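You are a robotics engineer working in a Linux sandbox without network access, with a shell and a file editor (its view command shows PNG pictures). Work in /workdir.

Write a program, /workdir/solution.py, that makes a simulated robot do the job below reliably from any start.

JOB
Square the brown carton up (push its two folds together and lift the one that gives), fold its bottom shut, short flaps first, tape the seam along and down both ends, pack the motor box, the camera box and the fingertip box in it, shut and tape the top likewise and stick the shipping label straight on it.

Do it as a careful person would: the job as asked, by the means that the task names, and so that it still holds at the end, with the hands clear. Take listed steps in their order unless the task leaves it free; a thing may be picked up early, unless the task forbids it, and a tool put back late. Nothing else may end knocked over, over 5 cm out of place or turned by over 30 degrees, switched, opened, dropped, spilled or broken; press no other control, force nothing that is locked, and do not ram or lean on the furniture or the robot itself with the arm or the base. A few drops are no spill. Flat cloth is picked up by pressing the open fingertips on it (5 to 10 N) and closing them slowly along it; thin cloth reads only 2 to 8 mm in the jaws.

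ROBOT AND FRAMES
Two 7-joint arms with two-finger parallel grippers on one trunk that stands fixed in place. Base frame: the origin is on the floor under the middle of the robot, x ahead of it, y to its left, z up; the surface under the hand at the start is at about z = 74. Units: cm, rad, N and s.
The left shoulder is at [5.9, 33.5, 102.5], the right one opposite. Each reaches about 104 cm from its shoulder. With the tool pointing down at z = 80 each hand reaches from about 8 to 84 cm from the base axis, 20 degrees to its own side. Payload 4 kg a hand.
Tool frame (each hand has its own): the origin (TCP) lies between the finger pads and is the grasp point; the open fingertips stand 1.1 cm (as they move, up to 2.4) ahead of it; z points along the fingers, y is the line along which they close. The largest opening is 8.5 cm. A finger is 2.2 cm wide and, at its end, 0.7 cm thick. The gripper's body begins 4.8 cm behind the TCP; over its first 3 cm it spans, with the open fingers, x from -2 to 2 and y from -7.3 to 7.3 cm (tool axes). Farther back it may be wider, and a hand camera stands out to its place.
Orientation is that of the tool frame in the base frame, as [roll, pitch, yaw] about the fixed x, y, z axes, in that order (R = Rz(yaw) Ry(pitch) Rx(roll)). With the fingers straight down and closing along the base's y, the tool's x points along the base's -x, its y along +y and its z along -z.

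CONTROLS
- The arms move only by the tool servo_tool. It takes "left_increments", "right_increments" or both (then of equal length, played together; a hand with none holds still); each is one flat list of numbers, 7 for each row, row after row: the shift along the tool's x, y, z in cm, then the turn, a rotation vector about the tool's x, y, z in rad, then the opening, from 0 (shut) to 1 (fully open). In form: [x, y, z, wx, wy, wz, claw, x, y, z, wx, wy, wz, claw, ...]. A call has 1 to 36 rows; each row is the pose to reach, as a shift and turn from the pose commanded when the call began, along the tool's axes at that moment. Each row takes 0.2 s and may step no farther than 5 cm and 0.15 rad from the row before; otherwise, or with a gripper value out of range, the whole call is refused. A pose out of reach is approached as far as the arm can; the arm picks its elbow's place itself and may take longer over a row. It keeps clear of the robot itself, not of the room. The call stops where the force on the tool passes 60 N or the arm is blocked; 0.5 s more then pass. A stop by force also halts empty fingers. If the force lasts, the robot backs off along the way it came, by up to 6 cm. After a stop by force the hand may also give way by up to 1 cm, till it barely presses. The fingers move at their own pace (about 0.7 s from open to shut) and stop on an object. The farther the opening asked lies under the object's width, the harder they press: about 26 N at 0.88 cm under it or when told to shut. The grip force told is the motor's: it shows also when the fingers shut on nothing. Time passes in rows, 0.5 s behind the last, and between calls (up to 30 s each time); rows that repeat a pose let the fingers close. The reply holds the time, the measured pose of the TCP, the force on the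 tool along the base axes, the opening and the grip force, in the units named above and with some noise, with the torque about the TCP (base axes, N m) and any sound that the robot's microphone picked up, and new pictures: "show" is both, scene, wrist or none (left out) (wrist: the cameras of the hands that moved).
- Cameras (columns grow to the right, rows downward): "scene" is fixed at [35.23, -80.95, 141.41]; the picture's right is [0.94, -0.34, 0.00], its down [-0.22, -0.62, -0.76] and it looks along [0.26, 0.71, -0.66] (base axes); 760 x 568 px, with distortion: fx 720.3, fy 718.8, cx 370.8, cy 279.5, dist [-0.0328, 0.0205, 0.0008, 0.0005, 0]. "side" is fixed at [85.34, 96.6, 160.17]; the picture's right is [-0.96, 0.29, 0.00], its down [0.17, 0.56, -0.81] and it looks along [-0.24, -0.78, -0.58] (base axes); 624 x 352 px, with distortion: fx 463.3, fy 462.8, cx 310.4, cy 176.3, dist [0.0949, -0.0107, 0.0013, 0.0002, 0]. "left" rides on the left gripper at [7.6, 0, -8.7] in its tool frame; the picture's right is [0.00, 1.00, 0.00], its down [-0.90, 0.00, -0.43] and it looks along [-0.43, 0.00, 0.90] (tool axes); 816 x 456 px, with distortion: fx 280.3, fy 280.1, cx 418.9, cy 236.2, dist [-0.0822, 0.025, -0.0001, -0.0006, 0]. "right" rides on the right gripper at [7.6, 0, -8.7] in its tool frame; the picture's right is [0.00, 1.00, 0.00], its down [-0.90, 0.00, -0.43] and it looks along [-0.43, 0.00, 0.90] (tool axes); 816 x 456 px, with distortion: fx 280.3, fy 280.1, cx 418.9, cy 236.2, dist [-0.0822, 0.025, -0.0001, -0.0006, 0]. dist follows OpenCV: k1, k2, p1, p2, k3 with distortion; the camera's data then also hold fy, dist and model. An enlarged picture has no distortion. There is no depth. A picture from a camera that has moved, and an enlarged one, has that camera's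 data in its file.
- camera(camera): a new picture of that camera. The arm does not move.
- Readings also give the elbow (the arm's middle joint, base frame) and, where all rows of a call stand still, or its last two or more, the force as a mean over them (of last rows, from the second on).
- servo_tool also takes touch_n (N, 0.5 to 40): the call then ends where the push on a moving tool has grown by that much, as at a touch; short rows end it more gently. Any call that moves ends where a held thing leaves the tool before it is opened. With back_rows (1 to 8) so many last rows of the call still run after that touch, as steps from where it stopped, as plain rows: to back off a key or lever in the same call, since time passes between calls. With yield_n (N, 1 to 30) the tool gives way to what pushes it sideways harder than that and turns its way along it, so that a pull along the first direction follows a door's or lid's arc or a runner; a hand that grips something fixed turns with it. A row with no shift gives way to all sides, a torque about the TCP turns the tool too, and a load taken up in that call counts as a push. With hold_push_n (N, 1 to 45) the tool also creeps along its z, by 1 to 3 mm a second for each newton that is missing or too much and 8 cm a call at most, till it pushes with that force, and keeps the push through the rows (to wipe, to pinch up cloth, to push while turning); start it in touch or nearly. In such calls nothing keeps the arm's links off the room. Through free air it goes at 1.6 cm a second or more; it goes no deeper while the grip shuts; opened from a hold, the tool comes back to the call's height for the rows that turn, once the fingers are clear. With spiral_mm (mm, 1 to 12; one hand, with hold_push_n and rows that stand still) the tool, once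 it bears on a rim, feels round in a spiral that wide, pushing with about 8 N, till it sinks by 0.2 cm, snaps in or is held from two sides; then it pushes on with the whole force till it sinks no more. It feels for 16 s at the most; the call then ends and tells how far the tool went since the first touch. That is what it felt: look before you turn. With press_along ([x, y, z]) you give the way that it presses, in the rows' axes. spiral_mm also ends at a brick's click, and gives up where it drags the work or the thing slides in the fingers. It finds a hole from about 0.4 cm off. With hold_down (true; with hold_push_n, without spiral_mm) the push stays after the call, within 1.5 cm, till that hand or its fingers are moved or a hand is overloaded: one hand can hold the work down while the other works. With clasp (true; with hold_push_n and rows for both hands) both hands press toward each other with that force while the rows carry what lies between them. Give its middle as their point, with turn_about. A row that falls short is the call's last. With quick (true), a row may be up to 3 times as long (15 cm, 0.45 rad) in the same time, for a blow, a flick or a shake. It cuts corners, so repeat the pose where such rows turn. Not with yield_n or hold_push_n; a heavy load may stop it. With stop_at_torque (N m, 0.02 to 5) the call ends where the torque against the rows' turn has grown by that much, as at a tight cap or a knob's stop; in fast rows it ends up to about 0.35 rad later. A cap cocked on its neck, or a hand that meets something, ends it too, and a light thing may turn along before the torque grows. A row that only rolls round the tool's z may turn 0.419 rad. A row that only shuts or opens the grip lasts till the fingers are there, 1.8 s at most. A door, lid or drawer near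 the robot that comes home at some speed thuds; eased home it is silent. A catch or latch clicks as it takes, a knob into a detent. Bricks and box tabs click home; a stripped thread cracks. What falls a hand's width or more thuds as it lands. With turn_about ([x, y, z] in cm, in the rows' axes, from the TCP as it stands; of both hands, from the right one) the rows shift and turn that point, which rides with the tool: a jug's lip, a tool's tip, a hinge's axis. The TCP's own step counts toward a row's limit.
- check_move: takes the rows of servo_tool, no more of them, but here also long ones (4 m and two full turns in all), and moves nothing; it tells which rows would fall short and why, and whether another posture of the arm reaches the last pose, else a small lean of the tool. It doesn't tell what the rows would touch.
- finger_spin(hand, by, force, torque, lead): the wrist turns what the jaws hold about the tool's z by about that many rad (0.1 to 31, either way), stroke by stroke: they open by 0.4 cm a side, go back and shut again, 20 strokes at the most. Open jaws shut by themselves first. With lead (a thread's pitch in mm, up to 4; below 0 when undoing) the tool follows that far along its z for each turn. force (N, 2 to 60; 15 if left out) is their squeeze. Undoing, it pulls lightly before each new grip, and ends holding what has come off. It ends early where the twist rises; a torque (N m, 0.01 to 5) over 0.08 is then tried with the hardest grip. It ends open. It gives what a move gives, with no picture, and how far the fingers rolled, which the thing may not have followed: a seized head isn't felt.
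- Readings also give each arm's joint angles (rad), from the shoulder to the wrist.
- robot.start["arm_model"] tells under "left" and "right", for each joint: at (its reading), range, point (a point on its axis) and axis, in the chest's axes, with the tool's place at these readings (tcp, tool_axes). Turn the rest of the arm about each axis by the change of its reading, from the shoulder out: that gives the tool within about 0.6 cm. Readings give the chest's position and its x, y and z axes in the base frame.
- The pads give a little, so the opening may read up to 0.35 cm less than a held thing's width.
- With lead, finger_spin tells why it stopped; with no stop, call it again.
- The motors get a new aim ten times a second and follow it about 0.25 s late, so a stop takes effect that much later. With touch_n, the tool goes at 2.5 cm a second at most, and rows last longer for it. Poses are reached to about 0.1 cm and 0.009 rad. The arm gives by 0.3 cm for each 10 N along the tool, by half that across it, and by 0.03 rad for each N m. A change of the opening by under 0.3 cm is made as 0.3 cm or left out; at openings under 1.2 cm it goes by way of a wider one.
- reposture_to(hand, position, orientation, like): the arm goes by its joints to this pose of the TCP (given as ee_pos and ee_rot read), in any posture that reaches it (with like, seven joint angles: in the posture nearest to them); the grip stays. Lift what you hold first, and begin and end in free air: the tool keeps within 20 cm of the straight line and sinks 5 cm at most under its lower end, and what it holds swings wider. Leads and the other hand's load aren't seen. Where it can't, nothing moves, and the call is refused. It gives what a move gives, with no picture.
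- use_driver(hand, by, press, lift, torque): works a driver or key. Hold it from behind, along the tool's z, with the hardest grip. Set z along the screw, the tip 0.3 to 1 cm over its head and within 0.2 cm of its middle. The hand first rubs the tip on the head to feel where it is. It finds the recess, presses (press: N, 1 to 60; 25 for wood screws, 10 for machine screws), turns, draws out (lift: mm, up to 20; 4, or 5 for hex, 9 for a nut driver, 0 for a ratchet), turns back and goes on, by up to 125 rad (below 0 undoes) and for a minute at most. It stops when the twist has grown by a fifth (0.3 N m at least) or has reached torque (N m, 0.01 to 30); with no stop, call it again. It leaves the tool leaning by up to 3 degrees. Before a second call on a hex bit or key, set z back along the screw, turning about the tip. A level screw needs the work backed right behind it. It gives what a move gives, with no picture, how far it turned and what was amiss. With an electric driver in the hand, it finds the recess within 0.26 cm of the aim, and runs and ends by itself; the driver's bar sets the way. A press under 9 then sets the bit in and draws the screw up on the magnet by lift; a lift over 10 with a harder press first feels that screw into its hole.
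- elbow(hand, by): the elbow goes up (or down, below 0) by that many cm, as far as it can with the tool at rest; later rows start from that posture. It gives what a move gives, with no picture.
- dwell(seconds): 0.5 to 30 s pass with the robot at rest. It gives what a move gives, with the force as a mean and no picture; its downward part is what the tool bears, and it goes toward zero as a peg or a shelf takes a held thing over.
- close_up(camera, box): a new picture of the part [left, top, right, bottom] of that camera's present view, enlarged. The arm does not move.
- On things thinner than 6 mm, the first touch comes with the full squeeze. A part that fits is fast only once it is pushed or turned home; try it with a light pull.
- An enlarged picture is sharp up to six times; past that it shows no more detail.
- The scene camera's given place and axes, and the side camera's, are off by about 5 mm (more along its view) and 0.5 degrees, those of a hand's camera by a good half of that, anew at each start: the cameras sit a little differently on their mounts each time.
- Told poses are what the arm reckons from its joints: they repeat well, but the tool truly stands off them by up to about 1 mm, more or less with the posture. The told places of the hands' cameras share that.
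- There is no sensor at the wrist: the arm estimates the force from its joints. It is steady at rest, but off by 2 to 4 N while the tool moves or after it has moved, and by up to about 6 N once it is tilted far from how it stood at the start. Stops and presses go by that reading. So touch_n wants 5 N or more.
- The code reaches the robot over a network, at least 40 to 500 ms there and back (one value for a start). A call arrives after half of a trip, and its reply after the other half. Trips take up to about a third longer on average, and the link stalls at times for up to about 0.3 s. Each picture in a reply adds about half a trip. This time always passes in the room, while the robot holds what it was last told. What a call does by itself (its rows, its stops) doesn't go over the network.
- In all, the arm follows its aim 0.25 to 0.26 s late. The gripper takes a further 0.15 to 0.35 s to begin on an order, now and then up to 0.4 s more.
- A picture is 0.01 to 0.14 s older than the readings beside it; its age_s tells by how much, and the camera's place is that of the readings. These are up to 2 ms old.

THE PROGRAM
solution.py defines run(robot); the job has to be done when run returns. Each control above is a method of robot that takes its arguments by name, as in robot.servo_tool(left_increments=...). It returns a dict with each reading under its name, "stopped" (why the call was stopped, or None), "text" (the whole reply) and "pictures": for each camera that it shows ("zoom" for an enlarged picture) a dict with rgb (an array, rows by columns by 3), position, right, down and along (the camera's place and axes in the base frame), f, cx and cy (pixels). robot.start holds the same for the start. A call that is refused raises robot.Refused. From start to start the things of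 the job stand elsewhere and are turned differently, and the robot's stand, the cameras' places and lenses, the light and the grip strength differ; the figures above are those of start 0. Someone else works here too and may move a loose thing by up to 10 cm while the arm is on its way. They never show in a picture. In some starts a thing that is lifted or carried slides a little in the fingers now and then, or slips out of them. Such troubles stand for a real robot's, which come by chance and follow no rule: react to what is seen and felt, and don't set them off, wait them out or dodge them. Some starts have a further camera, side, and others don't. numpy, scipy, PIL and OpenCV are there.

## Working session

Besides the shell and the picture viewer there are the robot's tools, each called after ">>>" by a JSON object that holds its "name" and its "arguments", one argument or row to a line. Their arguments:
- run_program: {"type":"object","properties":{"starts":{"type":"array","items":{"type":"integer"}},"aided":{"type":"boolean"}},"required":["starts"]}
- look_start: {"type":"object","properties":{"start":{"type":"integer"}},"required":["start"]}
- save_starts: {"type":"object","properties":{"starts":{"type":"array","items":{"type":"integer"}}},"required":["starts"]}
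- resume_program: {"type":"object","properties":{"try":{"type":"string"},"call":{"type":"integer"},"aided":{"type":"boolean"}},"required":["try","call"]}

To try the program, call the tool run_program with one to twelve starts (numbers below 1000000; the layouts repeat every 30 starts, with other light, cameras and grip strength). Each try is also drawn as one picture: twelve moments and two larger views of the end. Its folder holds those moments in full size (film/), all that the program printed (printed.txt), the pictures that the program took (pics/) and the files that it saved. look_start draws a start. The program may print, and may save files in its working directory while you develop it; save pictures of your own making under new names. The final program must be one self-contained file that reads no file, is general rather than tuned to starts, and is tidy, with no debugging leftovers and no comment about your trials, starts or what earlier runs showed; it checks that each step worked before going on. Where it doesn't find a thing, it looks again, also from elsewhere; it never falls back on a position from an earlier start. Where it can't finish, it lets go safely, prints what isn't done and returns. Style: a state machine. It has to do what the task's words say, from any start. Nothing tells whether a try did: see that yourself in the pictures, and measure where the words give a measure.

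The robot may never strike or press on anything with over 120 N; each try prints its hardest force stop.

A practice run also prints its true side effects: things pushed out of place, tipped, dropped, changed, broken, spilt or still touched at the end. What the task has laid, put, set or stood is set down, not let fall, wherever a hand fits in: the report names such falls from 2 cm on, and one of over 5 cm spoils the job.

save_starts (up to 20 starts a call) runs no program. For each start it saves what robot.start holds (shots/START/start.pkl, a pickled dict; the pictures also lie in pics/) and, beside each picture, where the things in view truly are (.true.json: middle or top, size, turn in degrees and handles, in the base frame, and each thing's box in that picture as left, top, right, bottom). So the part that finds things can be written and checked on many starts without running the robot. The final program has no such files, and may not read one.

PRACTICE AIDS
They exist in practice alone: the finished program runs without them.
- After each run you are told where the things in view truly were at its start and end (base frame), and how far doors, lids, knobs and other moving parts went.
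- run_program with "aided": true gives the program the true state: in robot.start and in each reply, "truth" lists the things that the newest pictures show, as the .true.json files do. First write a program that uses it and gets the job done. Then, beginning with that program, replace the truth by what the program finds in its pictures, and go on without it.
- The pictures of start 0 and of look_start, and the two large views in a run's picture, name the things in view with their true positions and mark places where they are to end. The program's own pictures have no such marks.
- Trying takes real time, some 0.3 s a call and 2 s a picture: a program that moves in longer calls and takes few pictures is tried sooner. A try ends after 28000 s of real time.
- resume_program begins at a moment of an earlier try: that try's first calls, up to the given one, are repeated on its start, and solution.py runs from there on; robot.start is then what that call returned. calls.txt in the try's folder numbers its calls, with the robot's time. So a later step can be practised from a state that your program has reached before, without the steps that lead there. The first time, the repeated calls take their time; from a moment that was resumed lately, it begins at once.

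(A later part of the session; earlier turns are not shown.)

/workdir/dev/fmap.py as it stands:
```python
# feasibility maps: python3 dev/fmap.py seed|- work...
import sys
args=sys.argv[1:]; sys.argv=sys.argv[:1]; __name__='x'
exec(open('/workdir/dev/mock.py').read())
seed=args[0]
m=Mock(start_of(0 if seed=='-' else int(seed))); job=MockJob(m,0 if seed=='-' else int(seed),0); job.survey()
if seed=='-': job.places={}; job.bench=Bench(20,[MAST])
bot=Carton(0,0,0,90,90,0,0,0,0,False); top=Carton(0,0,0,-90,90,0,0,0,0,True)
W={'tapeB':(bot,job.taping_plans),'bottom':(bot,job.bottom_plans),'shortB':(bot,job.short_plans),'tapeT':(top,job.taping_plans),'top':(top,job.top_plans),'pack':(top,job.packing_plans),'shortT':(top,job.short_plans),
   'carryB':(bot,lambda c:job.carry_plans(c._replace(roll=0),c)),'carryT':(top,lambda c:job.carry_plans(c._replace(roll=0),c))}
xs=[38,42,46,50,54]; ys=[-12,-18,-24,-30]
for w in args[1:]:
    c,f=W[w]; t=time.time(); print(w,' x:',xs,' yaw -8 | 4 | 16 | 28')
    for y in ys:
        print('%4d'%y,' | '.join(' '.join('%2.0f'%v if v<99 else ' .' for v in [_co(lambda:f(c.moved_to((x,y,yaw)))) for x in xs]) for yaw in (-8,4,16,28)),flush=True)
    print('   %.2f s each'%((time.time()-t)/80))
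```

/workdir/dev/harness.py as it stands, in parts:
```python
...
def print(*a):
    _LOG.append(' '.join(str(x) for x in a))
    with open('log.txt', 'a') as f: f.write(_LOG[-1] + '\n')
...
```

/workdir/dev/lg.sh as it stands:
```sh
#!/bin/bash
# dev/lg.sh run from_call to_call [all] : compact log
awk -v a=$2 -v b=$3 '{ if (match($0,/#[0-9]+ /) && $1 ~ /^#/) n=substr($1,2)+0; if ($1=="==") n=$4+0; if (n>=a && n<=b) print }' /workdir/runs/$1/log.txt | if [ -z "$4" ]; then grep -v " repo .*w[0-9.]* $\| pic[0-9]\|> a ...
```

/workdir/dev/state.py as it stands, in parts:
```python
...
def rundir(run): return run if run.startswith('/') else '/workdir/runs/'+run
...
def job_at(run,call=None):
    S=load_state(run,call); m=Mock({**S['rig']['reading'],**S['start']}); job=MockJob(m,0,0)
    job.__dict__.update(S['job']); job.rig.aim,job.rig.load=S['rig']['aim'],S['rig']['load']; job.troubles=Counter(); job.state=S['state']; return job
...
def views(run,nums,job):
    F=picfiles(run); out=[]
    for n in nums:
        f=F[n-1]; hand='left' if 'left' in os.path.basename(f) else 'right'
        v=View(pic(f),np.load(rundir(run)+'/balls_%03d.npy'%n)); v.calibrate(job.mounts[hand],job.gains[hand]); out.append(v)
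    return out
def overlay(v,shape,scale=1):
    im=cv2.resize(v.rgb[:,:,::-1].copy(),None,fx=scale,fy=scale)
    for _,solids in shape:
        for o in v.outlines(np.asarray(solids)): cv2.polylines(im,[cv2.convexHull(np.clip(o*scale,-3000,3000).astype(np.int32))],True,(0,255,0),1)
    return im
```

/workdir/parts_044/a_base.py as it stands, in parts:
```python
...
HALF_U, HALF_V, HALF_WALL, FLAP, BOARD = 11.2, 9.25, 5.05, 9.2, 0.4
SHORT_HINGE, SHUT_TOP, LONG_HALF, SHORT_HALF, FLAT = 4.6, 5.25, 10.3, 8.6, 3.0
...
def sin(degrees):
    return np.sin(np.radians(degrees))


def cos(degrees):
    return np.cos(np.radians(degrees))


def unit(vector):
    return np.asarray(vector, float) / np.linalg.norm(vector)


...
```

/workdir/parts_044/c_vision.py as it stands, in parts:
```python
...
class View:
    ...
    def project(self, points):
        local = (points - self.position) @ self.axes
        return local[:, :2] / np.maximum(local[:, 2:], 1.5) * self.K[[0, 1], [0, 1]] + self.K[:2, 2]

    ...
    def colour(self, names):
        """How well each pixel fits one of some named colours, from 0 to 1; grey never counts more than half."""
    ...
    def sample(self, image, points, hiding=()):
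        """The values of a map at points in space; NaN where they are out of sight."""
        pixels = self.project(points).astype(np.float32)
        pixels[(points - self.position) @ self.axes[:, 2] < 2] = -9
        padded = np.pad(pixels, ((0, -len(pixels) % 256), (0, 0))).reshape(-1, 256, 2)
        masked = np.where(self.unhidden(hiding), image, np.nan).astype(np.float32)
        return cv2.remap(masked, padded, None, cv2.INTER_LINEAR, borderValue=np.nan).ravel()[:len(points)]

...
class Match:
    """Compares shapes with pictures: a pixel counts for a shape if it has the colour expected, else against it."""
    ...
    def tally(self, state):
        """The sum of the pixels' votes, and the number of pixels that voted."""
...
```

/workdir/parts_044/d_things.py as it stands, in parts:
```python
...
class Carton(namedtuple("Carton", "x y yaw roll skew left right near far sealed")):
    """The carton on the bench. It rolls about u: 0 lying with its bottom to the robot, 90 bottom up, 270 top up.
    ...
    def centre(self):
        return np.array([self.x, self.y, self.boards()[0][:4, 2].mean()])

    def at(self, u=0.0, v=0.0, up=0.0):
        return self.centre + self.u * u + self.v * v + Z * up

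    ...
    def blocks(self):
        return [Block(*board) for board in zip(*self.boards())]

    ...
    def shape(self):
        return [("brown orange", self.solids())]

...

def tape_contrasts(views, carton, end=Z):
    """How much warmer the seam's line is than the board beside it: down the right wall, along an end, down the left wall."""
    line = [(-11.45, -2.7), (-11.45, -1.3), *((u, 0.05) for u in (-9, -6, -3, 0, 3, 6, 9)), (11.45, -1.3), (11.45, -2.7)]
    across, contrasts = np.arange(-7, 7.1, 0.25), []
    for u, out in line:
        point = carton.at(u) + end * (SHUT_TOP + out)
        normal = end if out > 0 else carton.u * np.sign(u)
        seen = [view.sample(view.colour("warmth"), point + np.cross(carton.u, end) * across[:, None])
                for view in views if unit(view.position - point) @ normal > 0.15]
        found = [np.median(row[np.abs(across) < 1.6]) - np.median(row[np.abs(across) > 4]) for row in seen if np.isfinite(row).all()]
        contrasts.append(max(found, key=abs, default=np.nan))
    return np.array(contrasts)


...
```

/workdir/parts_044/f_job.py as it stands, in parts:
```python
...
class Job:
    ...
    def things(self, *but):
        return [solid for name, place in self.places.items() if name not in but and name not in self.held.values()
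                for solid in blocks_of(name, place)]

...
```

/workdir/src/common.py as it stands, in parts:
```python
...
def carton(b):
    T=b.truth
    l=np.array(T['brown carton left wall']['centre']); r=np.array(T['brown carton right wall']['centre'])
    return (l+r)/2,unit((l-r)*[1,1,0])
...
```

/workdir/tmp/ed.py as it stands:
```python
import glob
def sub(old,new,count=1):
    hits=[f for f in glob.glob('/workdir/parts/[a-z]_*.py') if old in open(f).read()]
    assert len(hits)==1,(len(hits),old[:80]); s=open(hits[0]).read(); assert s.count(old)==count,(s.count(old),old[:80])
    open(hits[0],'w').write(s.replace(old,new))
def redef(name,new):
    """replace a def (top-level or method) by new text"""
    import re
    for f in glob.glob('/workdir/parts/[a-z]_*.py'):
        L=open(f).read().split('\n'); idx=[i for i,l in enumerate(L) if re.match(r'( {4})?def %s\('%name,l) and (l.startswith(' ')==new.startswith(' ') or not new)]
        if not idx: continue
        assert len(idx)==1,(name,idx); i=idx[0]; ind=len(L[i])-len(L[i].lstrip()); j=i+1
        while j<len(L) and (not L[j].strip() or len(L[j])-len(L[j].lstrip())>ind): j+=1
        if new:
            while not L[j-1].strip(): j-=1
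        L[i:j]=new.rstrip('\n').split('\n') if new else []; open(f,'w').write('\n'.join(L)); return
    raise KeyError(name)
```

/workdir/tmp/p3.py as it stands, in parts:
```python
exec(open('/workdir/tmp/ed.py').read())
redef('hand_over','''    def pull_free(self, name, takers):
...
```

View /workdir/tmp/a.png

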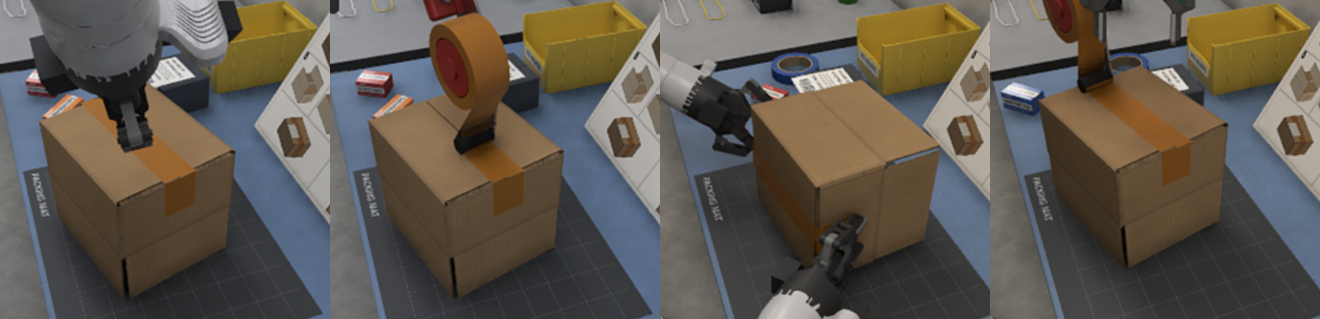

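```bash
cd /workdir; cat > dev/legs.py <<'EOF'
exec(open('/workdir/dev/state.py').read())
def check_pics(run):
    out=[]; L=open(rundir(run)+'/log.txt').read().split('\n'); on=None
    for l in L:
        if l.startswith('=='):
            on=None
            if 'check_tape' in l: on=[int(l.split()[3]),[],None]; out.append(on)
        elif on is not None:
            m=re.match(r'  #\d+ pic(\d+)',l)
            if m and on[2] is None: on[1].append(int(m[1]))
            m=re.match(r'  > watch Carton\((.*?)\)',l)
            if m: v=list(map(float,m[1].split())); on[2]=Carton(*v[:-1],bool(v[-1]))._replace(near=90,far=90)
    return out
def legs(run):
    for call,pics,c in check_pics(run):
        job=job_at(run,call); V=views(run,pics,job); res=[]
        for side in (-1,1):
            best=''
            for v in V:
                if unit(v.position-c.at(side*11.45))@(c.u*side)<.15: continue
                zs=np.arange(0.5,10.3,.5); ac=np.arange(-7,7.1,.25); s=''
                for z in zs:
                    row=v.sample(v.colour('warmth'),c.at(side*11.45,up=SHUT_TOP-z)+c.v*ac[:,None])
                    d=np.median(row[np.abs(ac)<1.6])-np.median(row[np.abs(ac)>4]); s+='#' if d>.25 else '.' if d<=.25 else '?'
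                best=s
            res.append(best)
        v=V[0]; ac=np.arange(-7,7.1,.1); off=[]
        for u in (-9,0,9):
            row=v.sample(v.colour('warmth'),c.at(u,up=SHUT_TOP+.05)+c.v*ac[:,None]); row=row-np.nanmedian(row[np.abs(ac)>4]); on=ac[row>.25]
            off.append('%.1f..%.1f'%(on.min(),on.max()) if len(on) else '-')
        print(run,call,'top' if c.sealed else 'bot','R',res[0],'L',res[1],*off)
if len(_argv)>1:
    for r in _argv[1:]: legs(r)
EOF
python3 dev/legs.py 044_start{0,3,11,17,21}; for s in 0 3 11 17 21; do grep -E "tape:(38|39|40|42|44) " runs/044_start$s/log.txt | sed 's/\.0\b//g; s/, /,/g; s/w2.2.//; s/ [0-9]*s tape//; s/ S r/ /; s/heard: //' | tr -s ' \n' ' ' | fold -w 400; echo; done
```

```text
044_start0 173 bot R ############........ L ############........ -2.1..2.6 -2.2..2.5 -2.3..2.3
044_start0 458 top R #################### L #################### -2.3..2.4 -2.3..2.4 -2.3..2.4
044_start3 195 bot R ###########......... L ############........ -2.4..2.3 -2.4..2.2 -2.4..2.2
044_start3 497 top R .################### L #################### -2.4..2.2 -2.3..2.3 -2.2..2.4
044_start11 284 bot R ###########......... L #############....... -2.5..2.2 -2.4..2.2 -2.3..2.3
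044_start17 168 bot R ###########......... L ############........ -2.1..2.5 -2.2..2.4 -2.2..2.4
044_start17 494 top R #################### L #################### -2.1..2.5 -2.2..2.4 -2.3..2.3
044_start21 182 bot R ##########.......... L ###########......... -2.4..2.2 -2.4..2.2 -2.4..2.2
044_start21 509 top R #################### L #################### -2.4..2.2 -2.3..2.3 -2.2..2.3
 #158:38 [43.1,5.4,108.2] F[-1,7,-3] rip,rip #159:40 [43.1,5.4,104.8] F[-0,7,-2] rip #160:42 [43.7,2.9,105.3] F[-4,12,-1] #161:44 [43.1,5.5,104.6] F[0,-0,-6] #394:38 [44,5.6,99.1] F[-2,7,-5] rip,rip #395:40 [44,5.6,95.6] F[-2,6,-5] rip,snap,rip #396:42 [44.5,3.1,96.2] F[-2,12,-1] rip #397:44 [44.1,5.9,95.5] F[2,2,-6] #442:38 [44.1,5.8,99.2] F[-2,7,-3] rip,rip #443:40 [44,5.8,95.8] F[-1,6,-4] rip #
444:42 [44.6,3.1,96.3] F[-2,11,-4] snap,rip,snap #445:44 [44.1,5.9,95.6] F[1,-2,-5] 
 #178:38 [45.6,3,108] F[-1,5,-2] rip,rip #179:39 [45.6,2.8,108] F[-1,6,-1] w2.31 #180:40 [45.7,2.8,104.6] F[1,7,-1] w2.31 rip #181:42 [46.2,0.5,105.2] F[-3,13,4] w2.37 #182:44 [45.6,3.2,104.4] F[1,1,-2] #479:38 [43.8,-4.3,99.2] F[-1,6,0] w2.19 rip,rip #480:40 [43.8,-4.3,95.7] F[0,4,-2] w2.19 rip #481:42 [44.3,-6.9,96.2] F[-2,9,1] w2.19 snap,rip,snap #482:44 [43.8,-4.1,95.5] F[-0,-1,-2] w2.19 
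 #266:38 [40.7,-4.7,108.3] F[-2,6,-2] w2.19 rip,rip #267:40 [40.7,-4.7,104.8] F[-2,6,-2] w2.19 rip #268:42 [41,-7.3,105.3] F[-4,11,1] w2.19 snap #269:44 [40.7,-4.5,104.6] F[-1,0,-3] w2.19 
 #150:38 [41.5,3.6,108.2] F[-1,5,-2] rip,rip #151:39 [41.5,3.4,108.2] F[-1,6,-2] rip #152:39 [41.6,3.2,108.2] F[-1,7,-2] #153:40 [41.6,3.2,104.7] F[-2,7,-2] rip #154:42 [42.2,0.8,105.3] F[-2,12,3] #155:44 [41.6,3.7,104.5] F[0,-1,-2] #430:38 [41.4,3.6,99.2] F[-2,6,-2] rip,rip #431:40 [41.4,3.6,95.6] F[-3,6,-2] rip,snap,rip #432:42 [42,1.1,96.2] F[-4,11,2] rip #433:44 [41.5,3.7,95.5] F[1,0,-2] #474:
38 [41.2,3.8,99.6] F[-1,2,-3] #475:39 [41.2,3.5,99.6] F[-2,4,-3] rip #476:39 [41.3,3.3,99.6] F[-2,5,-2] #477:39 [41.3,3.2,99.6] F[-2,7,-2] #478:40 [41.4,3.2,96.1] F[-3,5,-2] rip #479:42 [41.9,0.6,96.7] F[-3,11,2] snap,rip,snap #480:44 [41.2,4,95.9] F[0,-1,-3] 
 #164:38 [38.5,0.9,108.1] F[1,7,-0] rip,rip #165:40 [38.5,0.9,104.7] F[0,6,0] rip #166:42 [39.1,-1.5,105.1] F[-0,10,2] #167:44 [38.5,1.1,104.5] F[2,-0,-3] #445:38 [40.8,-0.7,99.1] F[-0,4,-3] rip,rip #446:39 [40.9,-1,99.1] F[1,7,-2] #447:40 [40.9,-0.9,95.6] F[-1,5,-0] rip,snap,rip #448:42 [41.6,-3.5,96] F[-2,9,4] rip #449:44 [40.8,-0.6,95.4] F[1,1,-1] #492:38 [40.2,-0.8,99.5] F[-0,3,-3] #493:39 [40
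.3,-1,99.4] F[-0,6,-2] rip #494:40 [40.2,-1,95.9] F[0,5,-2] rip #495:42 [41,-3.6,96.4] F[-2,8,3] snap,rip,snap #496:44 [40.2,-0.6,95.8] F[2,-0,-1] 
```

```bash
cd /workdir
W=230 dev/lg.sh 044_start11 64 200 | grep "watch\|fold_short:1[0-9]" | cut -c1-215 | head -24; echo; W=230 dev/lg.sh 044_start3 77 110 | grep "watch\|fold_short:1[0-9]"| cut -c1-215;  echo; W=200 dev/lg.sh 044_start21 253 300
```

```text
  > watch Carton(45.8 -27.7 -4.4 0 92.6 0 0 0 0 0) true ([45.8,-27.8,83.4],-5,'bbf:0 btf:0 bw:88 fbf:-0 lbf:0 ltf:0 lw:92 rbf:0 rtf:0 rw:92')
  > watch Carton(44 -28 7.5 90 92.6 0 0 0 0 0) true ([44,-28,88.2],8,'bbf:0 btf:1 bw:90 fbf:0 ftf:0 lbf:0 ltf:0 lw:90 rbf:0 rtf:0 rw:90')
  > watch Carton(44 -28.1 7.5 90 92.6 0.7 1.4 0 0 0) true ([44,-28,88.2],8,'bbf:0 bw:90 fbf:0 ftf:0 lbf:0 ltf:0 lw:90 rbf:0 rtf:0 rw:90')
  #90 271s fold_short:10 S l[43,-20.6,89.6] F[0,-3,2] w0.00 r[44.9,-35.9,89.3] F[-0,4,3] w0.00 
  #91 275s fold_short:11 dwel 
  #92 278s fold_short:13 S l[42.9,-20.5,112.2] F[2,-1,-1] w0.00 r[45,-35.8,112.1] F[-2,1,0] w0.00 
  > watch Carton(44.1 -28.4 8.8 90 92.6 87.7 75.1 0 0 0) true ([44,-28,88.2],8,'bbf:0 btf:0 bw:92 fbf:0 ftf:1 lbf:92 ltf:0 lw:88 rbf:96 rtf:0 rw:88')
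  #103 301s fold_short:10 S l[43,-20.6,89.5] F[0,-1,2] w0.00 r[45.3,-35.9,89.4] F[-1,4,1] w0.00 
  #104 304s fold_short:11 dwel 
  #105 308s fold_short:13 S l[43,-20.7,112.2] F[0,-0,-1] w0.00 r[45.3,-36,112.2] F[-1,2,1] w0.00 
  > watch Carton(44.1 -28.4 8.5 90 92.6 53.8 62 0 0 0) true ([44.1,-28,88.2],8,'bbf:0 btf:0 bw:92 fbf:0 ftf:0 lbf:94 ltf:0 lw:88 rbf:99 rtf:0 rw:88')
  #116 332s fold_short:10 S l[43,-20.7,89.4] F[0,-2,1] w0.00 r[45.3,-36.1,89.3] F[-0,5,2] w0.00 
  #117 336s fold_short:11 dwel 
  #118 339s fold_short:13 S l[43,-20.6,112.1] F[1,-2,-1] w0.00 r[45.3,-36.1,112.1] F[-2,3,-0] w0.00 
  > watch Carton(44.2 -28.5 8.5 90 92.6 53.8 92.2 0 0 0) true ([44.1,-28,88.2],8,'bbf:0 btf:0 bw:92 fbf:0 ftf:0 lbf:95 ltf:0 lw:88 rbf:101 rtf:0 rw:88')
  #129 363s fold_short:10 S l[43,-20.9,89.4] F[0,-3,1] w0.00 r[45.4,-36.2,89.4] F[-2,4,3] w0.00 
  #130 367s fold_short:11 dwel 
  #131 370s fold_short:13 S l[43,-20.9,112.2] F[1,-1,-2] w0.00 r[45.2,-36.2,112.2] F[0,3,0] w0.00 
  > watch Carton(44.2 -28.7 8.4 90 92.6 57.5 99.5 0 0 0) true ([44.2,-28.1,88.2],8,'bbf:0 btf:1 bw:92 fbf:0 ftf:0 lbf:106 ltf:0 lw:88 rbf:106 rtf:0 rw:88')
  #142 394s fold_short:10 S l[43.1,-21,89.4] F[1,-3,-1] w0.00 r[45.3,-36.4,89.4] F[-2,4,3] w0.00 
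  #143 398s fold_short:11 dwel 
  #144 401s fold_short:13 S l[43,-21,112.1] F[1,-1,-1] w0.00 r[45.3,-36.3,112.2] F[-1,0,1] w0.00 
  > watch Carton(44.2 -28.9 7.9 90 92.6 57.5 99.7 0 0 0) true ([44.2,-28.2,88.2],7,'bbf:0 btf:1 bw:92 fbf:0 ftf:0 lbf:106 ltf:0 lw:88 rbf:106 rtf:0 rw:88')
  #155 425s fold_short:10 S l[43.2,-21.2,89.4] F[-0,-3,0] w0.00 r[45.2,-36.6,89.4] F[2,5,2] w0.00 

  > watch Carton(52 -20 15.6 90 93.2 0 0 0 0 0) true ([52,-20,88.2],16,'bbf:0 btf:0 bw:90 fbf:0 ftf:0 lbf:0 ltf:0 lw:90 rbf:0 rtf:0 rw:90')
  > watch Carton(52 -20.2 15.6 90 93.2 0.7 2.1 0 0 0) true ([52,-20,88.2],16,'bbf:0 bw:90 fbf:0 ftf:0 lbf:0 ltf:0 lw:90 rbf:0 rtf:0 rw:90')
  #91 279s fold_short:10 S l[50,-12.9,89.6] F[1,-3,2] w0.00 r[53.9,-27.8,89.4] F[-0,2,2] w0.00 
  #92 283s fold_short:11 dwel 
  #93 287s fold_short:13 S l[49.9,-12.8,112.1] F[0,-1,-1] w0.00 r[53.8,-27.7,112.2] F[-0,-1,0] w0.00 
  > watch Carton(52.1 -20.7 15.6 90 93.2 57.5 98 0 0 0) true ([52,-20.2,88.2],15,'bbf:-1 btf:0 bw:92 fbf:-1 ftf:1 lbf:101 ltf:-0 lw:88 rbf:102 rtf:0 rw:88')
  #104 312s fold_short:10 S l[50,-13.2,89.4] F[-0,-3,0] w0.00 r[53.9,-28.1,89.3] F[0,3,2] w0.00 
  #105 316s fold_short:11 dwel 
  #106 320s fold_short:13 S l[50,-13.2,112.1] F[1,-1,-1] w0.00 r[54,-28.2,112.1] F[-1,-2,-1] w0.00 
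  > watch Carton(52.1 -20.8 15.4 90 93.2 100.6 99.5 0 0 0) true ([52,-20.4,88.2],15,'bbf:-1 btf:0 bw:92 fbf:-1 ftf:1 lbf:102 ltf:-0 lw:88 rbf:102 rtf:0 rw:88')

  > lies_inside motor box True Place(58.5 -20 20) true ([58.8,-19.8,76.7],-165)
== pack  call 253  t 634  cpu 95
  > watch Carton(56.1 -24 15.5 -90 92.1 -2.9 3.2 2.4 1.4 1) true ([56.2,-24,79.2],15,'bbf:90 btf:1 bw:92 fbf:90 ftf:1 lbf:90 ltf:-0 lw:88 rbf:90 rtf:0 rw:88')
  > see camera box True Place(49.2 10.1 125.9) true ([49.1,10.2,75.7],-54)
  > plan right #12 cost 0.7
  #264 665s pick:2 S r[49.1,10,91.2] F[0,1,0] w6.84 
  #265 666s pick:3 S r[49.1,10.1,84.3] F[-0,0,-2] w6.84 
  > see camera box True Place(49.1 10.2 125.9) true ([49.1,10.2,75.7],-54)
  #267 667s pick:6 S r[49.1,10.2,81.2] F[-0,3,0] w6.84 
  #268 670s pick:7 S r[49,10.2,77.3] F[2,-0,-1] w6.84 
  #269 673s pick:8 S r[49,10.2,77.3] F[2,0,-1] w0.00 
  #270 675s pick:9 S r[49,10.2,77.3] F[2,0,-1] w6.87 
pack: the camera box is not in the jaws
  #271 677s back_off:8 S r[48.8,10.6,95.3] F[1,0,1] w6.87 
== pack  call 271  t 677  cpu 97
  > watch Carton(56.1 -24 15.4 -90 92.1 -3.2 3.9 2.6 1.2 1) true ([56.2,-24,79.2],15,'bbf:90 btf:1 bw:92 fbf:90 ftf:1 lbf:90 ltf:-0 lw:88 rbf:90 rtf:0 rw:88')
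  > see camera box True Place(49.5 17.1 116.4) true ([49.5,17.2,75.7],-64)
  > plan left #6 cost 0.8
  #281 699s pull_free:18 S l[49.5,17.1,91.6] F[0,-1,3] w0.00 
  > see camera box True Place(49.5 17.1 116.6) true ([49.5,17.2,75.7],-64)
  #283 702s pull_free:20 S l[49.6,17.1,81.2] F[-0,1,-0] w0.00 
  #284 703s pull_free:21 S l[49.6,17,79.9] F[-2,2,5] w0.00 
  #285 706s pull_free:22 S l[44.4,12.6,79.9] F[2,2,5] w0.00 
  #286 707s pull_free:24 S l[44.2,12.6,91.7] F[-0,2,1] w0.00 
== pack  call 286  t 707  cpu 101
  > watch Carton(56.2 -24 15.4 -90 92.1 -1 5 1.9 2.4 1) true ([56.2,-24,79.2],15,'btf:1 bw:92 ftf:1 lbf:90 ltf:-0 lw:88 rbf:90 rtf:0 rw:88')
  > see camera box True Place(44.3 12.6 116.2) true ([44.2,12.7,75.7],-64)
  > plan right #12 cost 0.7
  #296 726s pick:2 S r[44.3,12.6,91.2] F[1,2,2] w6.87 
  #297 728s pick:3 S r[44.3,12.6,84.2] F[-2,2,1] w6.87 
  > see camera box True Place(44.2 12.7 116.2) true ([44.2,12.7,75.7],-64)
  #299 729s pick:6 S r[44.2,12.7,81.3] F[-2,1,0] w6.87 
  #300 731s pick:7 S r[44.2,12.7,77.2] F[-1,-2,-2] w6.87 
```

```bash
cd /workdir; cat parts/c_vision.py; grep -n -B6 "57.5 98" runs/044_start3/log.txt | grep pic
```

```text
# ------------------------------------------------------------------------------------------------ vision

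TABLE_COLOUR = np.array([103.5, 123.0, 150.0])


def ramp(value, low, high):
    return np.clip((value - low) / (high - low), 0, 1)


class View:
    """An undistorted picture of a hand camera, with per-pixel evidence for the colours of the job's things."""

    def __init__(self, picture, robot_balls):
        self.K = np.array([[picture["f"], 0, picture["cx"]], [0, picture.get("fy", picture["f"]), picture["cy"]], [0, 0, 1]])
        self.rgb = cv2.undistort(np.ascontiguousarray(picture["rgb"]), self.K, np.array(picture.get("dist", np.zeros(5)), float))
        self.told = np.array(picture["position"], float), np.stack([picture[k] for k in ("right", "down", "along")], 1)
        self.robot_balls = robot_balls
        self.calibrate(np.zeros(6), np.ones(3))

    def place(self, mount):
        """Takes the camera's offset on its mount: a shift and a turn, in its own axes."""
        position, axes = self.told
        self.position, self.axes = position + axes @ mount[:3], axes @ Rotation.from_rotvec(mount[3:]).as_matrix()

    def calibrate(self, mount, gain):
        self.place(mount)
        self.gain, self.maps = gain, {}

    def project(self, points):
        local = (points - self.position) @ self.axes
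        return local[:, :2] / np.maximum(local[:, 2:], 1.5) * self.K[[0, 1], [0, 1]] + self.K[:2, 2]

    def rays(self, pixels):
        flat = (np.asarray(pixels, float) - self.K[:2, 2]) / self.K[[0, 1], [0, 1]]
        rays = np.c_[flat, np.ones(len(flat))] @ self.axes.T
        return rays / np.linalg.norm(rays, axis=1, keepdims=True)

    def on_level(self, pixels, level):
        rays = self.rays(pixels)
        return self.position + rays * (level - self.position[2]) / np.minimum(rays[:, 2:], -1e-3)

    def free(self):
        """1 where no part of the robot is in the way."""
        if "free" not in self.maps:
            free = np.ones(self.rgb.shape[:2], np.uint8)
            for ball in self.robot_balls:
                ray = ball[:3] - self.position
                if ray @ self.axes[:, 2] > ball[3] + 1:
                    rim = aimed(ray, np.array([0.6, 0.48, 0.64]))[:, :2] @ np.array([cos(np.arange(0, 360, 30)), sin(np.arange(0, 360, 30))])
                    outline = self.project(ball[:3] + rim.T * (ball[3] * 1.15 + 0.25))
                    cv2.fillConvexPoly(free, np.clip(outline, -3000, 3000).astype(np.int32), 0)
            self.maps["free"] = free
        return self.maps["free"]

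    def colour(self, names):
        """How well each pixel fits one of some named colours, from 0 to 1; grey never counts more than half."""
        if "white" not in self.maps:
            r, g, b = cv2.split(cv2.GaussianBlur(self.rgb.astype(np.float32), (0, 0), 0.7) * self.gain.astype(np.float32) + 5)
            rg, gb = np.log(r / g), np.log(g / b)
            warm = ramp(rg + gb, 0.18, 0.34) * ramp(rg, 0.06, 0.13)
            red = ramp(r - g, 22, 42) * ramp(rg - 2 * gb, -0.08, 0.05)
            orange = np.maximum(ramp(r - b, 85, 105) * ramp(rg, 0.18, 0.25), ramp(rg, 0.33, 0.4)) * ramp(gb, 0.12, 0.22) * (1 - red)
            blue = np.maximum(ramp(b - g, 34, 44), ramp(gb, -0.27, -0.34) * ramp(b - g, 18, 26))
            self.maps.update(
                red=red, orange=orange, brown=warm * (1 - red) * (1 - orange) * ramp(gb, 0.9, 0.7), blue=blue,
                white=ramp(np.minimum(np.minimum(r, g), b), 125, 160) * ramp(np.abs(rg + gb), 0.24, 0.14),
                table=ramp(rg + gb, -0.16, -0.26) * (1 - blue), grey=0.5 * ramp(np.abs(rg + gb), 0.2, 0.12), warmth=rg + gb)
        if names not in self.maps:
            self.maps[names] = np.minimum(sum(self.maps[name] for name in names.split()), 1)
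        return self.maps[names]

    def sample(self, image, points, hiding=()):
        """The values of a map at points in space; NaN where they are out of sight."""
        pixels = self.project(points).astype(np.float32)
        pixels[(points - self.position) @ self.axes[:, 2] < 2] = -9
        padded = np.pad(pixels, ((0, -len(pixels) % 256), (0, 0))).reshape(-1, 256, 2)
        masked = np.where(self.unhidden(hiding), image, np.nan).astype(np.float32)
        return cv2.remap(masked, padded, None, cv2.INTER_LINEAR, borderValue=np.nan).ravel()[:len(points)]

    def painted(self, parts, window):
        """An image of a window (left, top, right, bottom) with each part's number, from 1 on, where it shows."""
        image = np.zeros((window[3] - window[1], window[2] - window[0]), np.uint8)
        for number, outlines in enumerate(parts, 1):
            for outline in outlines:
                cv2.fillConvexPoly(image, cv2.convexHull((np.clip(outline - window[:2], -3000, 3000) * 16).astype(np.int32)), number, shift=4)
        return image

    def outlines(self, solids):
        """The pixels of the corners of those convex solids (n, corners, 3) that lie ahead."""
        ahead = ((solids - self.position) @ self.axes[:, 2]).max(1) > 2
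        return self.project(solids.reshape(-1, 3)).reshape(len(solids), -1, 2)[ahead]

    def unhidden(self, blocks):
        """1 where neither the robot nor one of the blocks is in the picture."""
        if not blocks:
            return self.free()
        solids = np.array([corners(solid) for solid in blocks])
        return self.free() * (self.painted([self.outlines(solids)], np.array([0, 0, *self.rgb.shape[1::-1]])) == 0)


def colour_gain(views):
    """The gains that give the bench, the bluest large surface, its usual colour in a camera's pictures."""
    pixels = np.vstack([cv2.blur(view.rgb, (5, 5))[::4, ::4].reshape(-1, 3) for view in views]) + 1.0
    pixels = pixels[pixels.max(1) > 45]
    blueness = np.log(pixels[:, 2] / pixels[:, 0])
    return TABLE_COLOUR / np.median(pixels[np.abs(blueness - np.percentile(blueness, 90)) < 0.08], 0)


def find_mounts(views):
    """Each hand camera's offset on its mount, from features seen in several pictures; views is {hand: views}."""
    detector, matcher = cv2.SIFT_create(contrastThreshold=0.015, enable_precise_upscale=True), cv2.BFMatcher()
    seen = [(HANDS.index(hand), view, *detector.detectAndCompute(cv2.cvtColor(view.rgb, cv2.COLOR_RGB2GRAY), view.free()))
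            for hand in HANDS for view in views[hand]]
    pairs = []
    for first, second in combinations([item for item in seen if len(item[2]) > 1], 2):
        matches = [best for best, rival in matcher.knnMatch(first[3], second[3], 2) if best.distance < 0.8 * rival.distance]
        if matches and np.linalg.norm(first[1].position - second[1].position) > 5:
            pairs.append([(first[0], first[1], np.array([first[2][match.queryIdx].pt for match in matches])),
                          (second[0], second[1], np.array([second[2][match.trainIdx].pt for match in matches]))])

    def crossings(mounts, pair):
        for camera, view, _ in pair:
            view.place(mounts[6 * camera:6 * camera + 6])
        (a, along_a), (b, along_b) = ((view.position, view.rays(pixels)) for _, view, pixels in pair)
        normal = np.cross(along_a, along_b)
        size = np.maximum(np.linalg.norm(normal, axis=1), 1e-6)
        depth = np.einsum("ij,ij->i", np.cross(b - a, along_b), normal) / size ** 2
        return normal @ (b - a) / size, a + along_a * depth[:, None]

    def misses(mounts):
        prior = mounts / np.tile([0.3] * 3 + [0.005] * 3, 2)
        return np.concatenate([crossings(mounts, pair)[0] / 0.15 for pair in pairs] + [prior] * 2)

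    mounts = np.zeros(12)
    for tolerance in (1.5, 0.45):
        for pair in pairs:
            miss, point = crossings(mounts, pair)
            good = (np.abs(miss) < tolerance) & (point[:, 2] > TABLE - 2) & (point[:, 2] < TABLE + 28) & (np.abs(point[:, 0] - 50) < 45)
            pair[:] = [(camera, view, pixels[good]) for camera, view, pixels in pair]
        mounts = least_squares(misses, mounts, loss="soft_l1", x_scale=np.tile([1] * 3 + [0.02] * 3, 2)).x
    return {hand: mounts[6 * camera:6 * camera + 6] for camera, hand in enumerate(HANDS)}


# A shape is a list of parts, painted in their order: (colours, convex solids as an array of corners).
Place = namedtuple("Place", "x y yaw")
GRID = 0.5
GRID_X, GRID_Y = np.arange(10, 95, GRID), np.arange(-95, 55, GRID)


def from_above(views, colours, level, hiding=()):
    """A map of a level over the bench: how well each spot fits the colours, by the views that show it."""
    x, y = np.meshgrid(GRID_X, GRID_Y)
    points = np.c_[x.ravel(), y.ravel(), np.full(x.size, level)]
    samples = np.array([view.sample(view.colour(colours), points, hiding) for view in views])
    return (np.nansum(samples, 0) / (np.isfinite(samples).sum(0) + 0.3)).reshape(x.shape).astype(np.float32)


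def search(views, level, patches, yaws, hiding=()):
    """The best score and place of a flat pattern; patches are (colours, weight, outline in the thing's own x, y)."""
    maps = {colours: from_above(views, colours, level, hiding) for colours in {patch[0] for patch in patches}}
    half = int(max(np.linalg.norm(outline, axis=1).max() for _, _, outline in patches) / GRID) + 1
    best = None
    for yaw in yaws:
        score = 0
        for colours, weight, outline in patches:
            kernel = np.zeros((2 * half + 1,) * 2, np.float32)
            cv2.fillConvexPoly(kernel, ((outline @ yawed(yaw)[:2, :2].T / GRID + half) * 16).astype(np.int32), 1, shift=4)
            score = score + weight * cv2.filter2D(maps[colours], -1, kernel / kernel.sum(), borderType=cv2.BORDER_CONSTANT)
        row, column = np.unravel_index(score.argmax(), score.shape)
        if best is None or score[row, column] > best[0]:
            best = score[row, column], Place(GRID_X[column], GRID_Y[row], float(yaw))
    return best


def rectangle(length, width, x=0.0, y=0.0):
    return np.array([[1, 1], [-1, 1], [-1, -1], [1, -1]]) * [length / 2, width / 2] + [x, y]


def disc(radius, x=0.0, y=0.0):
    angles = np.arange(0, 360, 20)
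    return np.c_[x + radius * cos(angles), y + radius * sin(angles)]


def prism(outline, low, high):
    return np.vstack([np.c_[outline, np.full(len(outline), level)] for level in (low, high)])


def placed(shape, origin, R):
    return [(colours, np.asarray(solids) @ R.T + origin) for colours, solids in shape]


class Match:
    """Compares shapes with pictures: a pixel counts for a shape if it has the colour expected, else against it."""

    def __init__(self, views, shape_of, hiding=()):
        self.views, self.shape_of = views, shape_of
        self.masks, self.weights = [view.unhidden(hiding) for view in views], {}

    def tally(self, state):
        """The sum of the pixels' votes, and the number of pixels that voted."""
        shape, votes, voters = self.shape_of(state), 0.0, 0.0
        for k, view in enumerate(self.views):
            parts = [view.outlines(solids) for _, solids in shape]
            pixels = np.vstack([part.reshape(-1, 2) for part in parts] + [np.zeros((0, 2))])
            if not len(pixels):
                continue
            size = view.rgb.shape[1::-1]
            window = np.r_[np.clip(pixels.min(0) - 1, 0, size), np.clip(pixels.max(0) + 2, 0, size)].astype(int)
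            if window[2] > window[0] and window[3] > window[1]:
                image, crop = view.painted(parts, window), np.s_[window[1]:window[3], window[0]:window[2]]
                for number, (colours, _) in enumerate(shape, 1):
                    if (k, colours) not in self.weights:
                        self.weights[k, colours] = ((2 * view.colour(colours) - 1) * self.masks[k]).astype(np.float32)
                    inside = (image == number).view(np.uint8)
                    votes += cv2.mean(self.weights[k, colours][crop], inside)[0] * cv2.countNonZero(inside)
                    voters += cv2.countNonZero(inside & self.masks[k][crop])
        return votes, voters

    def agreement(self, state):
        """The share of the shape's visible pixels that have the colours expected; 0 if hardly any are visible."""
        votes, voters = self.tally(state)
        return 0.5 + 0.5 * votes / voters if voters > 150 else 0.0

    def fit(self, state, steps, halvings=5, hold=0.0):
        """Climbs from a state to the best one near by; steps is {field: first step}. Leaving costs `hold` votes a step."""
        fields, first = list(steps), np.array(list(steps.values()), float)
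        origin = np.array([getattr(state, field) for field in fields], float)

        def moved(by):
            return state._replace(**dict(zip(fields, origin + by * first)))

        def worth(by):
            return self.tally(moved(by))[0] - hold * np.abs(by).sum()

        at = np.zeros(len(fields))
        best = worth(at)
        for size in 0.5 ** np.arange(halvings + 1):
            for _ in range(8):
                before = at
                for step in np.eye(len(fields)) * size:
                    for sign in (1, -1):
                        value = worth(at + sign * step)
                        if value > best:
                            at, best = at + sign * step, value
                            break
                if at is before:
                    break
                value = worth(2 * at - before)
                if value > best:
                    at, best = 2 * at - before, value
        return moved(at)
145-  #96 pic29 left
146-  #97 pic30 right
```

```bash
cd /workdir; cat > tmp/v.py <<'EOF'
exec(open('/workdir/dev/state.py').read())
job=job_at('044_start3',93); V=views('044_start3',[29,30],job)
c=Carton(52,-20.2,15.4,90,92,101,102,0,0,False)
rows=[]
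for v in V:
    px=v.project(c.centre[None])[0].astype(int); cr=lambda im:im[max(0,px[1]-150):max(0,px[1]-150)+270,px[0]-130:px[0]+130]
    rows+=[cr(v.rgb[:,:,::-1]),cr(overlay(v,c.shape())),cr(cv2.cvtColor((v.colour('brown orange')*255).astype(np.uint8),cv2.COLOR_GRAY2BGR))]
cv2.imwrite('tmp/a.png',cv2.resize(np.vstack([np.hstack(rows[:3]),np.hstack(rows[3:])]),None,fx=1.4,fy=1.4))
m=Match(V,Carton.shape,job.things())
for a in (0,20,40,50,60,70,80,90,100,110): print(a,m.tally(c._replace(left=a))[0].__round__(),m.tally(c._replace(right=a))[0].__round__())
EOF
python3 tmp/v.py
```

```text
0 54303 57963
20 56712 58881
40 59268 59341
50 60261 60169
60 60296 60317
70 60296 60319
80 60292 60324
90 60296 60350
100 60296 60409
110 59630 59657
```

View /workdir/tmp/a.png

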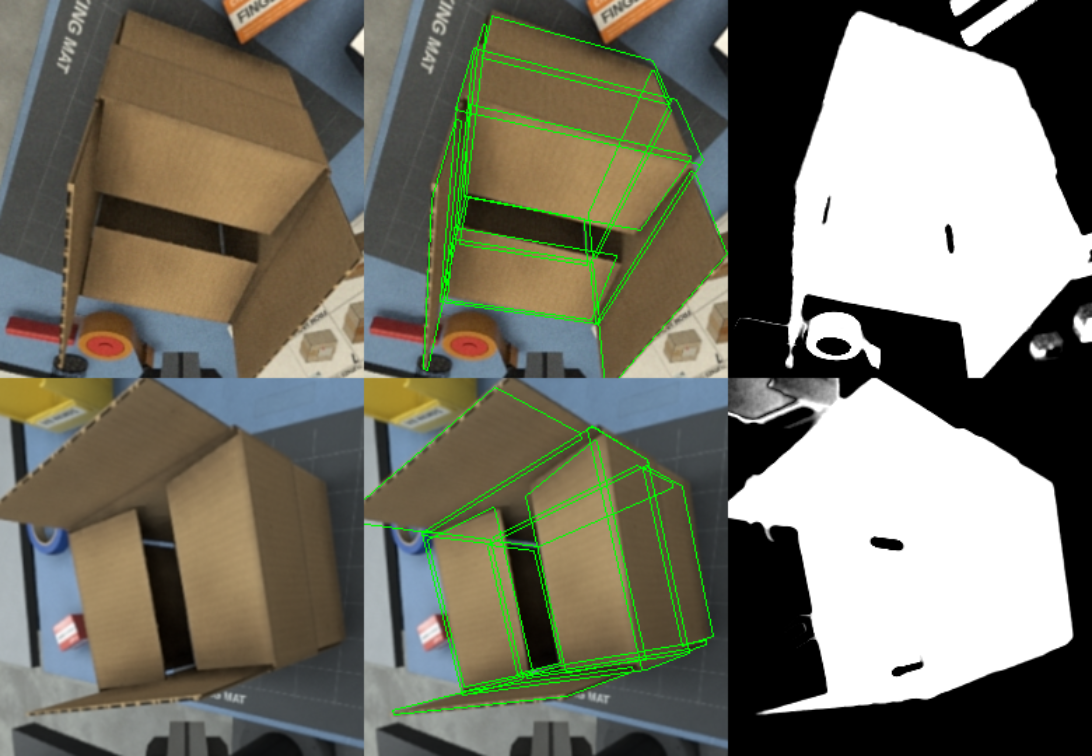

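```bash
cd /workdir; cat > dev/watches.py <<'EOF'
exec(open('/workdir/dev/state.py').read())
def watches(run):
    "yields (state, call, pics, fitted carton, true dict, true centre, true yaw)"
    st=None; pics=[]
    for l in open(rundir(run)+'/log.txt'):
        if l.startswith('=='): st=l.split()[1],int(l.split()[3]); pics=[]
        m=re.match(r'  #\d+ pic(\d+)',l)
        if m: pics.append(int(m[1]))
        m=re.match(r"  > watch Carton\((.*?)\) true \((.*), (.*), '(.*)'\)",l)
        if m:
            v=list(map(float,m[1].split())); T={k:float(x) for k,x in (p.split(':') for p in m[4].split())}
            yield st[0],st[1],pics[-2:],Carton(*v[:-1],bool(v[-1])),T,eval(m[2]),eval(m[3]); pics=[]
EOF
python3 - <<'EOF'
exec(open('/workdir/tmp/ed.py').read())
sub('''def tape_contrasts(''','''def short_flap_angle(views, carton, side):
    """The angle of a short flap that is folded too far in for the outline to tell, by the contrast at its free edge."""
    angles, out = np.arange(40, 122, 2.0), carton.u * side
    edges = carton.at(side * HALF_U, up=carton.blocks()[2].centre[2] - carton.centre[2] + SHORT_HINGE) + (Z * cos(angles)[:, None] - out * sin(angles)[:, None]) * FLAP
    points, contrast = (edges[:, None] + carton.v * np.arange(-6, 6.1)[:, None]).reshape(-1, 3), 0
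    for view in views:
        aside = np.cross(points - view.position, carton.v)
        aside *= 0.4 / np.linalg.norm(aside, axis=1, keepdims=True)
        step = view.sample(view.colour("light"), points + aside) - view.sample(view.colour("light"), points - aside)
        contrast = contrast + np.sqrt(np.abs(np.median(np.nan_to_num(step).reshape(len(angles), -1), 1)))
    return angles[np.convolve(contrast, [1, 2, 1], "same").argmax()]


def tape_contrasts(''')
sub('warmth=rg + gb)','warmth=rg + gb, light=np.log(g))')
EOF
cat > tmp/v.py <<'EOF'
exec(open('/workdir/dev/watches.py').read())
for run in sorted(glob.glob('/workdir/runs/044_start*')):
    for st,call,pics,c,T,cc,yaw in watches(run):
        if st=='fold_short' and c.left>30:
            job=job_at(run,call); V=views(run,pics,job); k='tf' if c.sealed else 'bf'
            print(run[-7:],call,k,'fit',c.left,c.right,'true',T.get('l'+k),T.get('r'+k),'edge',short_flap_angle(V,c,1),short_flap_angle(V,c,-1))
EOF
python3 tmp/v.py
```

```text
_start0 93 bf fit 93.1 88.9 true 94.0 92.0 edge 92.0 90.0
_start0 319 tf fit 63.0 63.0 true 64.0 64.0 edge 64.0 62.0
start11 92 bf fit 87.7 75.1 true 92.0 96.0 edge 92.0 94.0
start11 105 bf fit 53.8 62.0 true 94.0 99.0 edge 94.0 54.0
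start11 118 bf fit 53.8 92.2 true 95.0 101.0 edge 94.0 54.0
start11 131 bf fit 57.5 99.5 true 106.0 106.0 edge 106.0 62.0
start11 144 bf fit 57.5 99.7 true 106.0 106.0 edge 100.0 54.0
start11 157 bf fit 57.5 97.1 true 104.0 105.0 edge 100.0 56.0
start11 170 bf fit 57.5 99.7 true 105.0 105.0 edge 104.0 62.0
start11 183 bf fit 53.8 53.3 true 105.0 105.0 edge 102.0 56.0
start11 196 bf fit 102.3 99.9 true 104.0 105.0 edge 100.0 54.0
start11 434 tf fit 63.0 63.0 true 64.0 65.0 edge 66.0 66.0
start17 84 bf fit 94.1 92.4 true 94.0 94.0 edge 94.0 92.0
start17 340 tf fit 63.0 63.0 true 65.0 66.0 edge 66.0 66.0
start21 93 bf fit 98.0 99.0 true 101.0 101.0 edge 100.0 98.0
start21 352 tf fit 63.0 63.0 true 64.0 65.0 edge 64.0 64.0
_start3 93 bf fit 57.5 98.0 true 101.0 102.0 edge 100.0 56.0
_start3 106 bf fit 100.6 99.5 true 102.0 102.0 edge 102.0 62.0
_start3 371 tf fit 63.0 63.0 true 66.0 66.0 edge 66.0 66.0
```

```bash
cd /workdir; python3 - <<'EOF'
exec(open('/workdir/tmp/ed.py').read())
redef('short_flap_angle','''def short_flap_angle(views, carton, side):
    """The angle of a short bottom flap that is too far in for the outline to tell: its free edge stands out against the dark inside."""
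    angles, hinge = np.arange(50, 122, 2.0), carton.at(side * HALF_U, up=SHORT_HINGE)
    edges = hinge + (Z * cos(angles)[:, None] - carton.u * side * sin(angles)[:, None]) * FLAP
    points, contrast = (edges[:, None] + carton.v * np.arange(-6, 6.1)[:, None]).reshape(-1, 3), 1
    for view in views:
        aside = np.cross(points - view.position, carton.v)
        aside *= 0.4 * np.sign(((hinge - points) * aside).sum(1, keepdims=True)) / np.linalg.norm(aside, axis=1, keepdims=True)
        step = view.sample(view.colour("light"), points + aside) - view.sample(view.colour("light"), points - aside)
        contrast = contrast * (0.1 + np.maximum(np.median(np.nan_to_num(step).reshape(len(angles), -1), 1), 0))
    return angles[np.convolve(contrast, [1, 2, 1], "same").argmax()]
''')
EOF
python3 tmp/v.py | grep bf
```

```text
_start0 93 bf fit 93.1 88.9 true 94.0 92.0 edge 92.0 90.0
start11 92 bf fit 87.7 75.1 true 92.0 96.0 edge 92.0 94.0
start11 105 bf fit 53.8 62.0 true 94.0 99.0 edge 94.0 98.0
start11 118 bf fit 53.8 92.2 true 95.0 101.0 edge 94.0 100.0
start11 131 bf fit 57.5 99.5 true 106.0 106.0 edge 106.0 116.0
start11 144 bf fit 57.5 99.7 true 106.0 106.0 edge 106.0 100.0
start11 157 bf fit 57.5 97.1 true 104.0 105.0 edge 104.0 98.0
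start11 170 bf fit 57.5 99.7 true 105.0 105.0 edge 104.0 102.0
start11 183 bf fit 53.8 53.3 true 105.0 105.0 edge 104.0 100.0
start11 196 bf fit 102.3 99.9 true 104.0 105.0 edge 104.0 98.0
start17 84 bf fit 94.1 92.4 true 94.0 94.0 edge 94.0 94.0
start21 93 bf fit 98.0 99.0 true 101.0 101.0 edge 100.0 100.0
_start3 93 bf fit 57.5 98.0 true 101.0 102.0 edge 102.0 100.0
_start3 106 bf fit 100.6 99.5 true 102.0 102.0 edge 102.0 100.0
```

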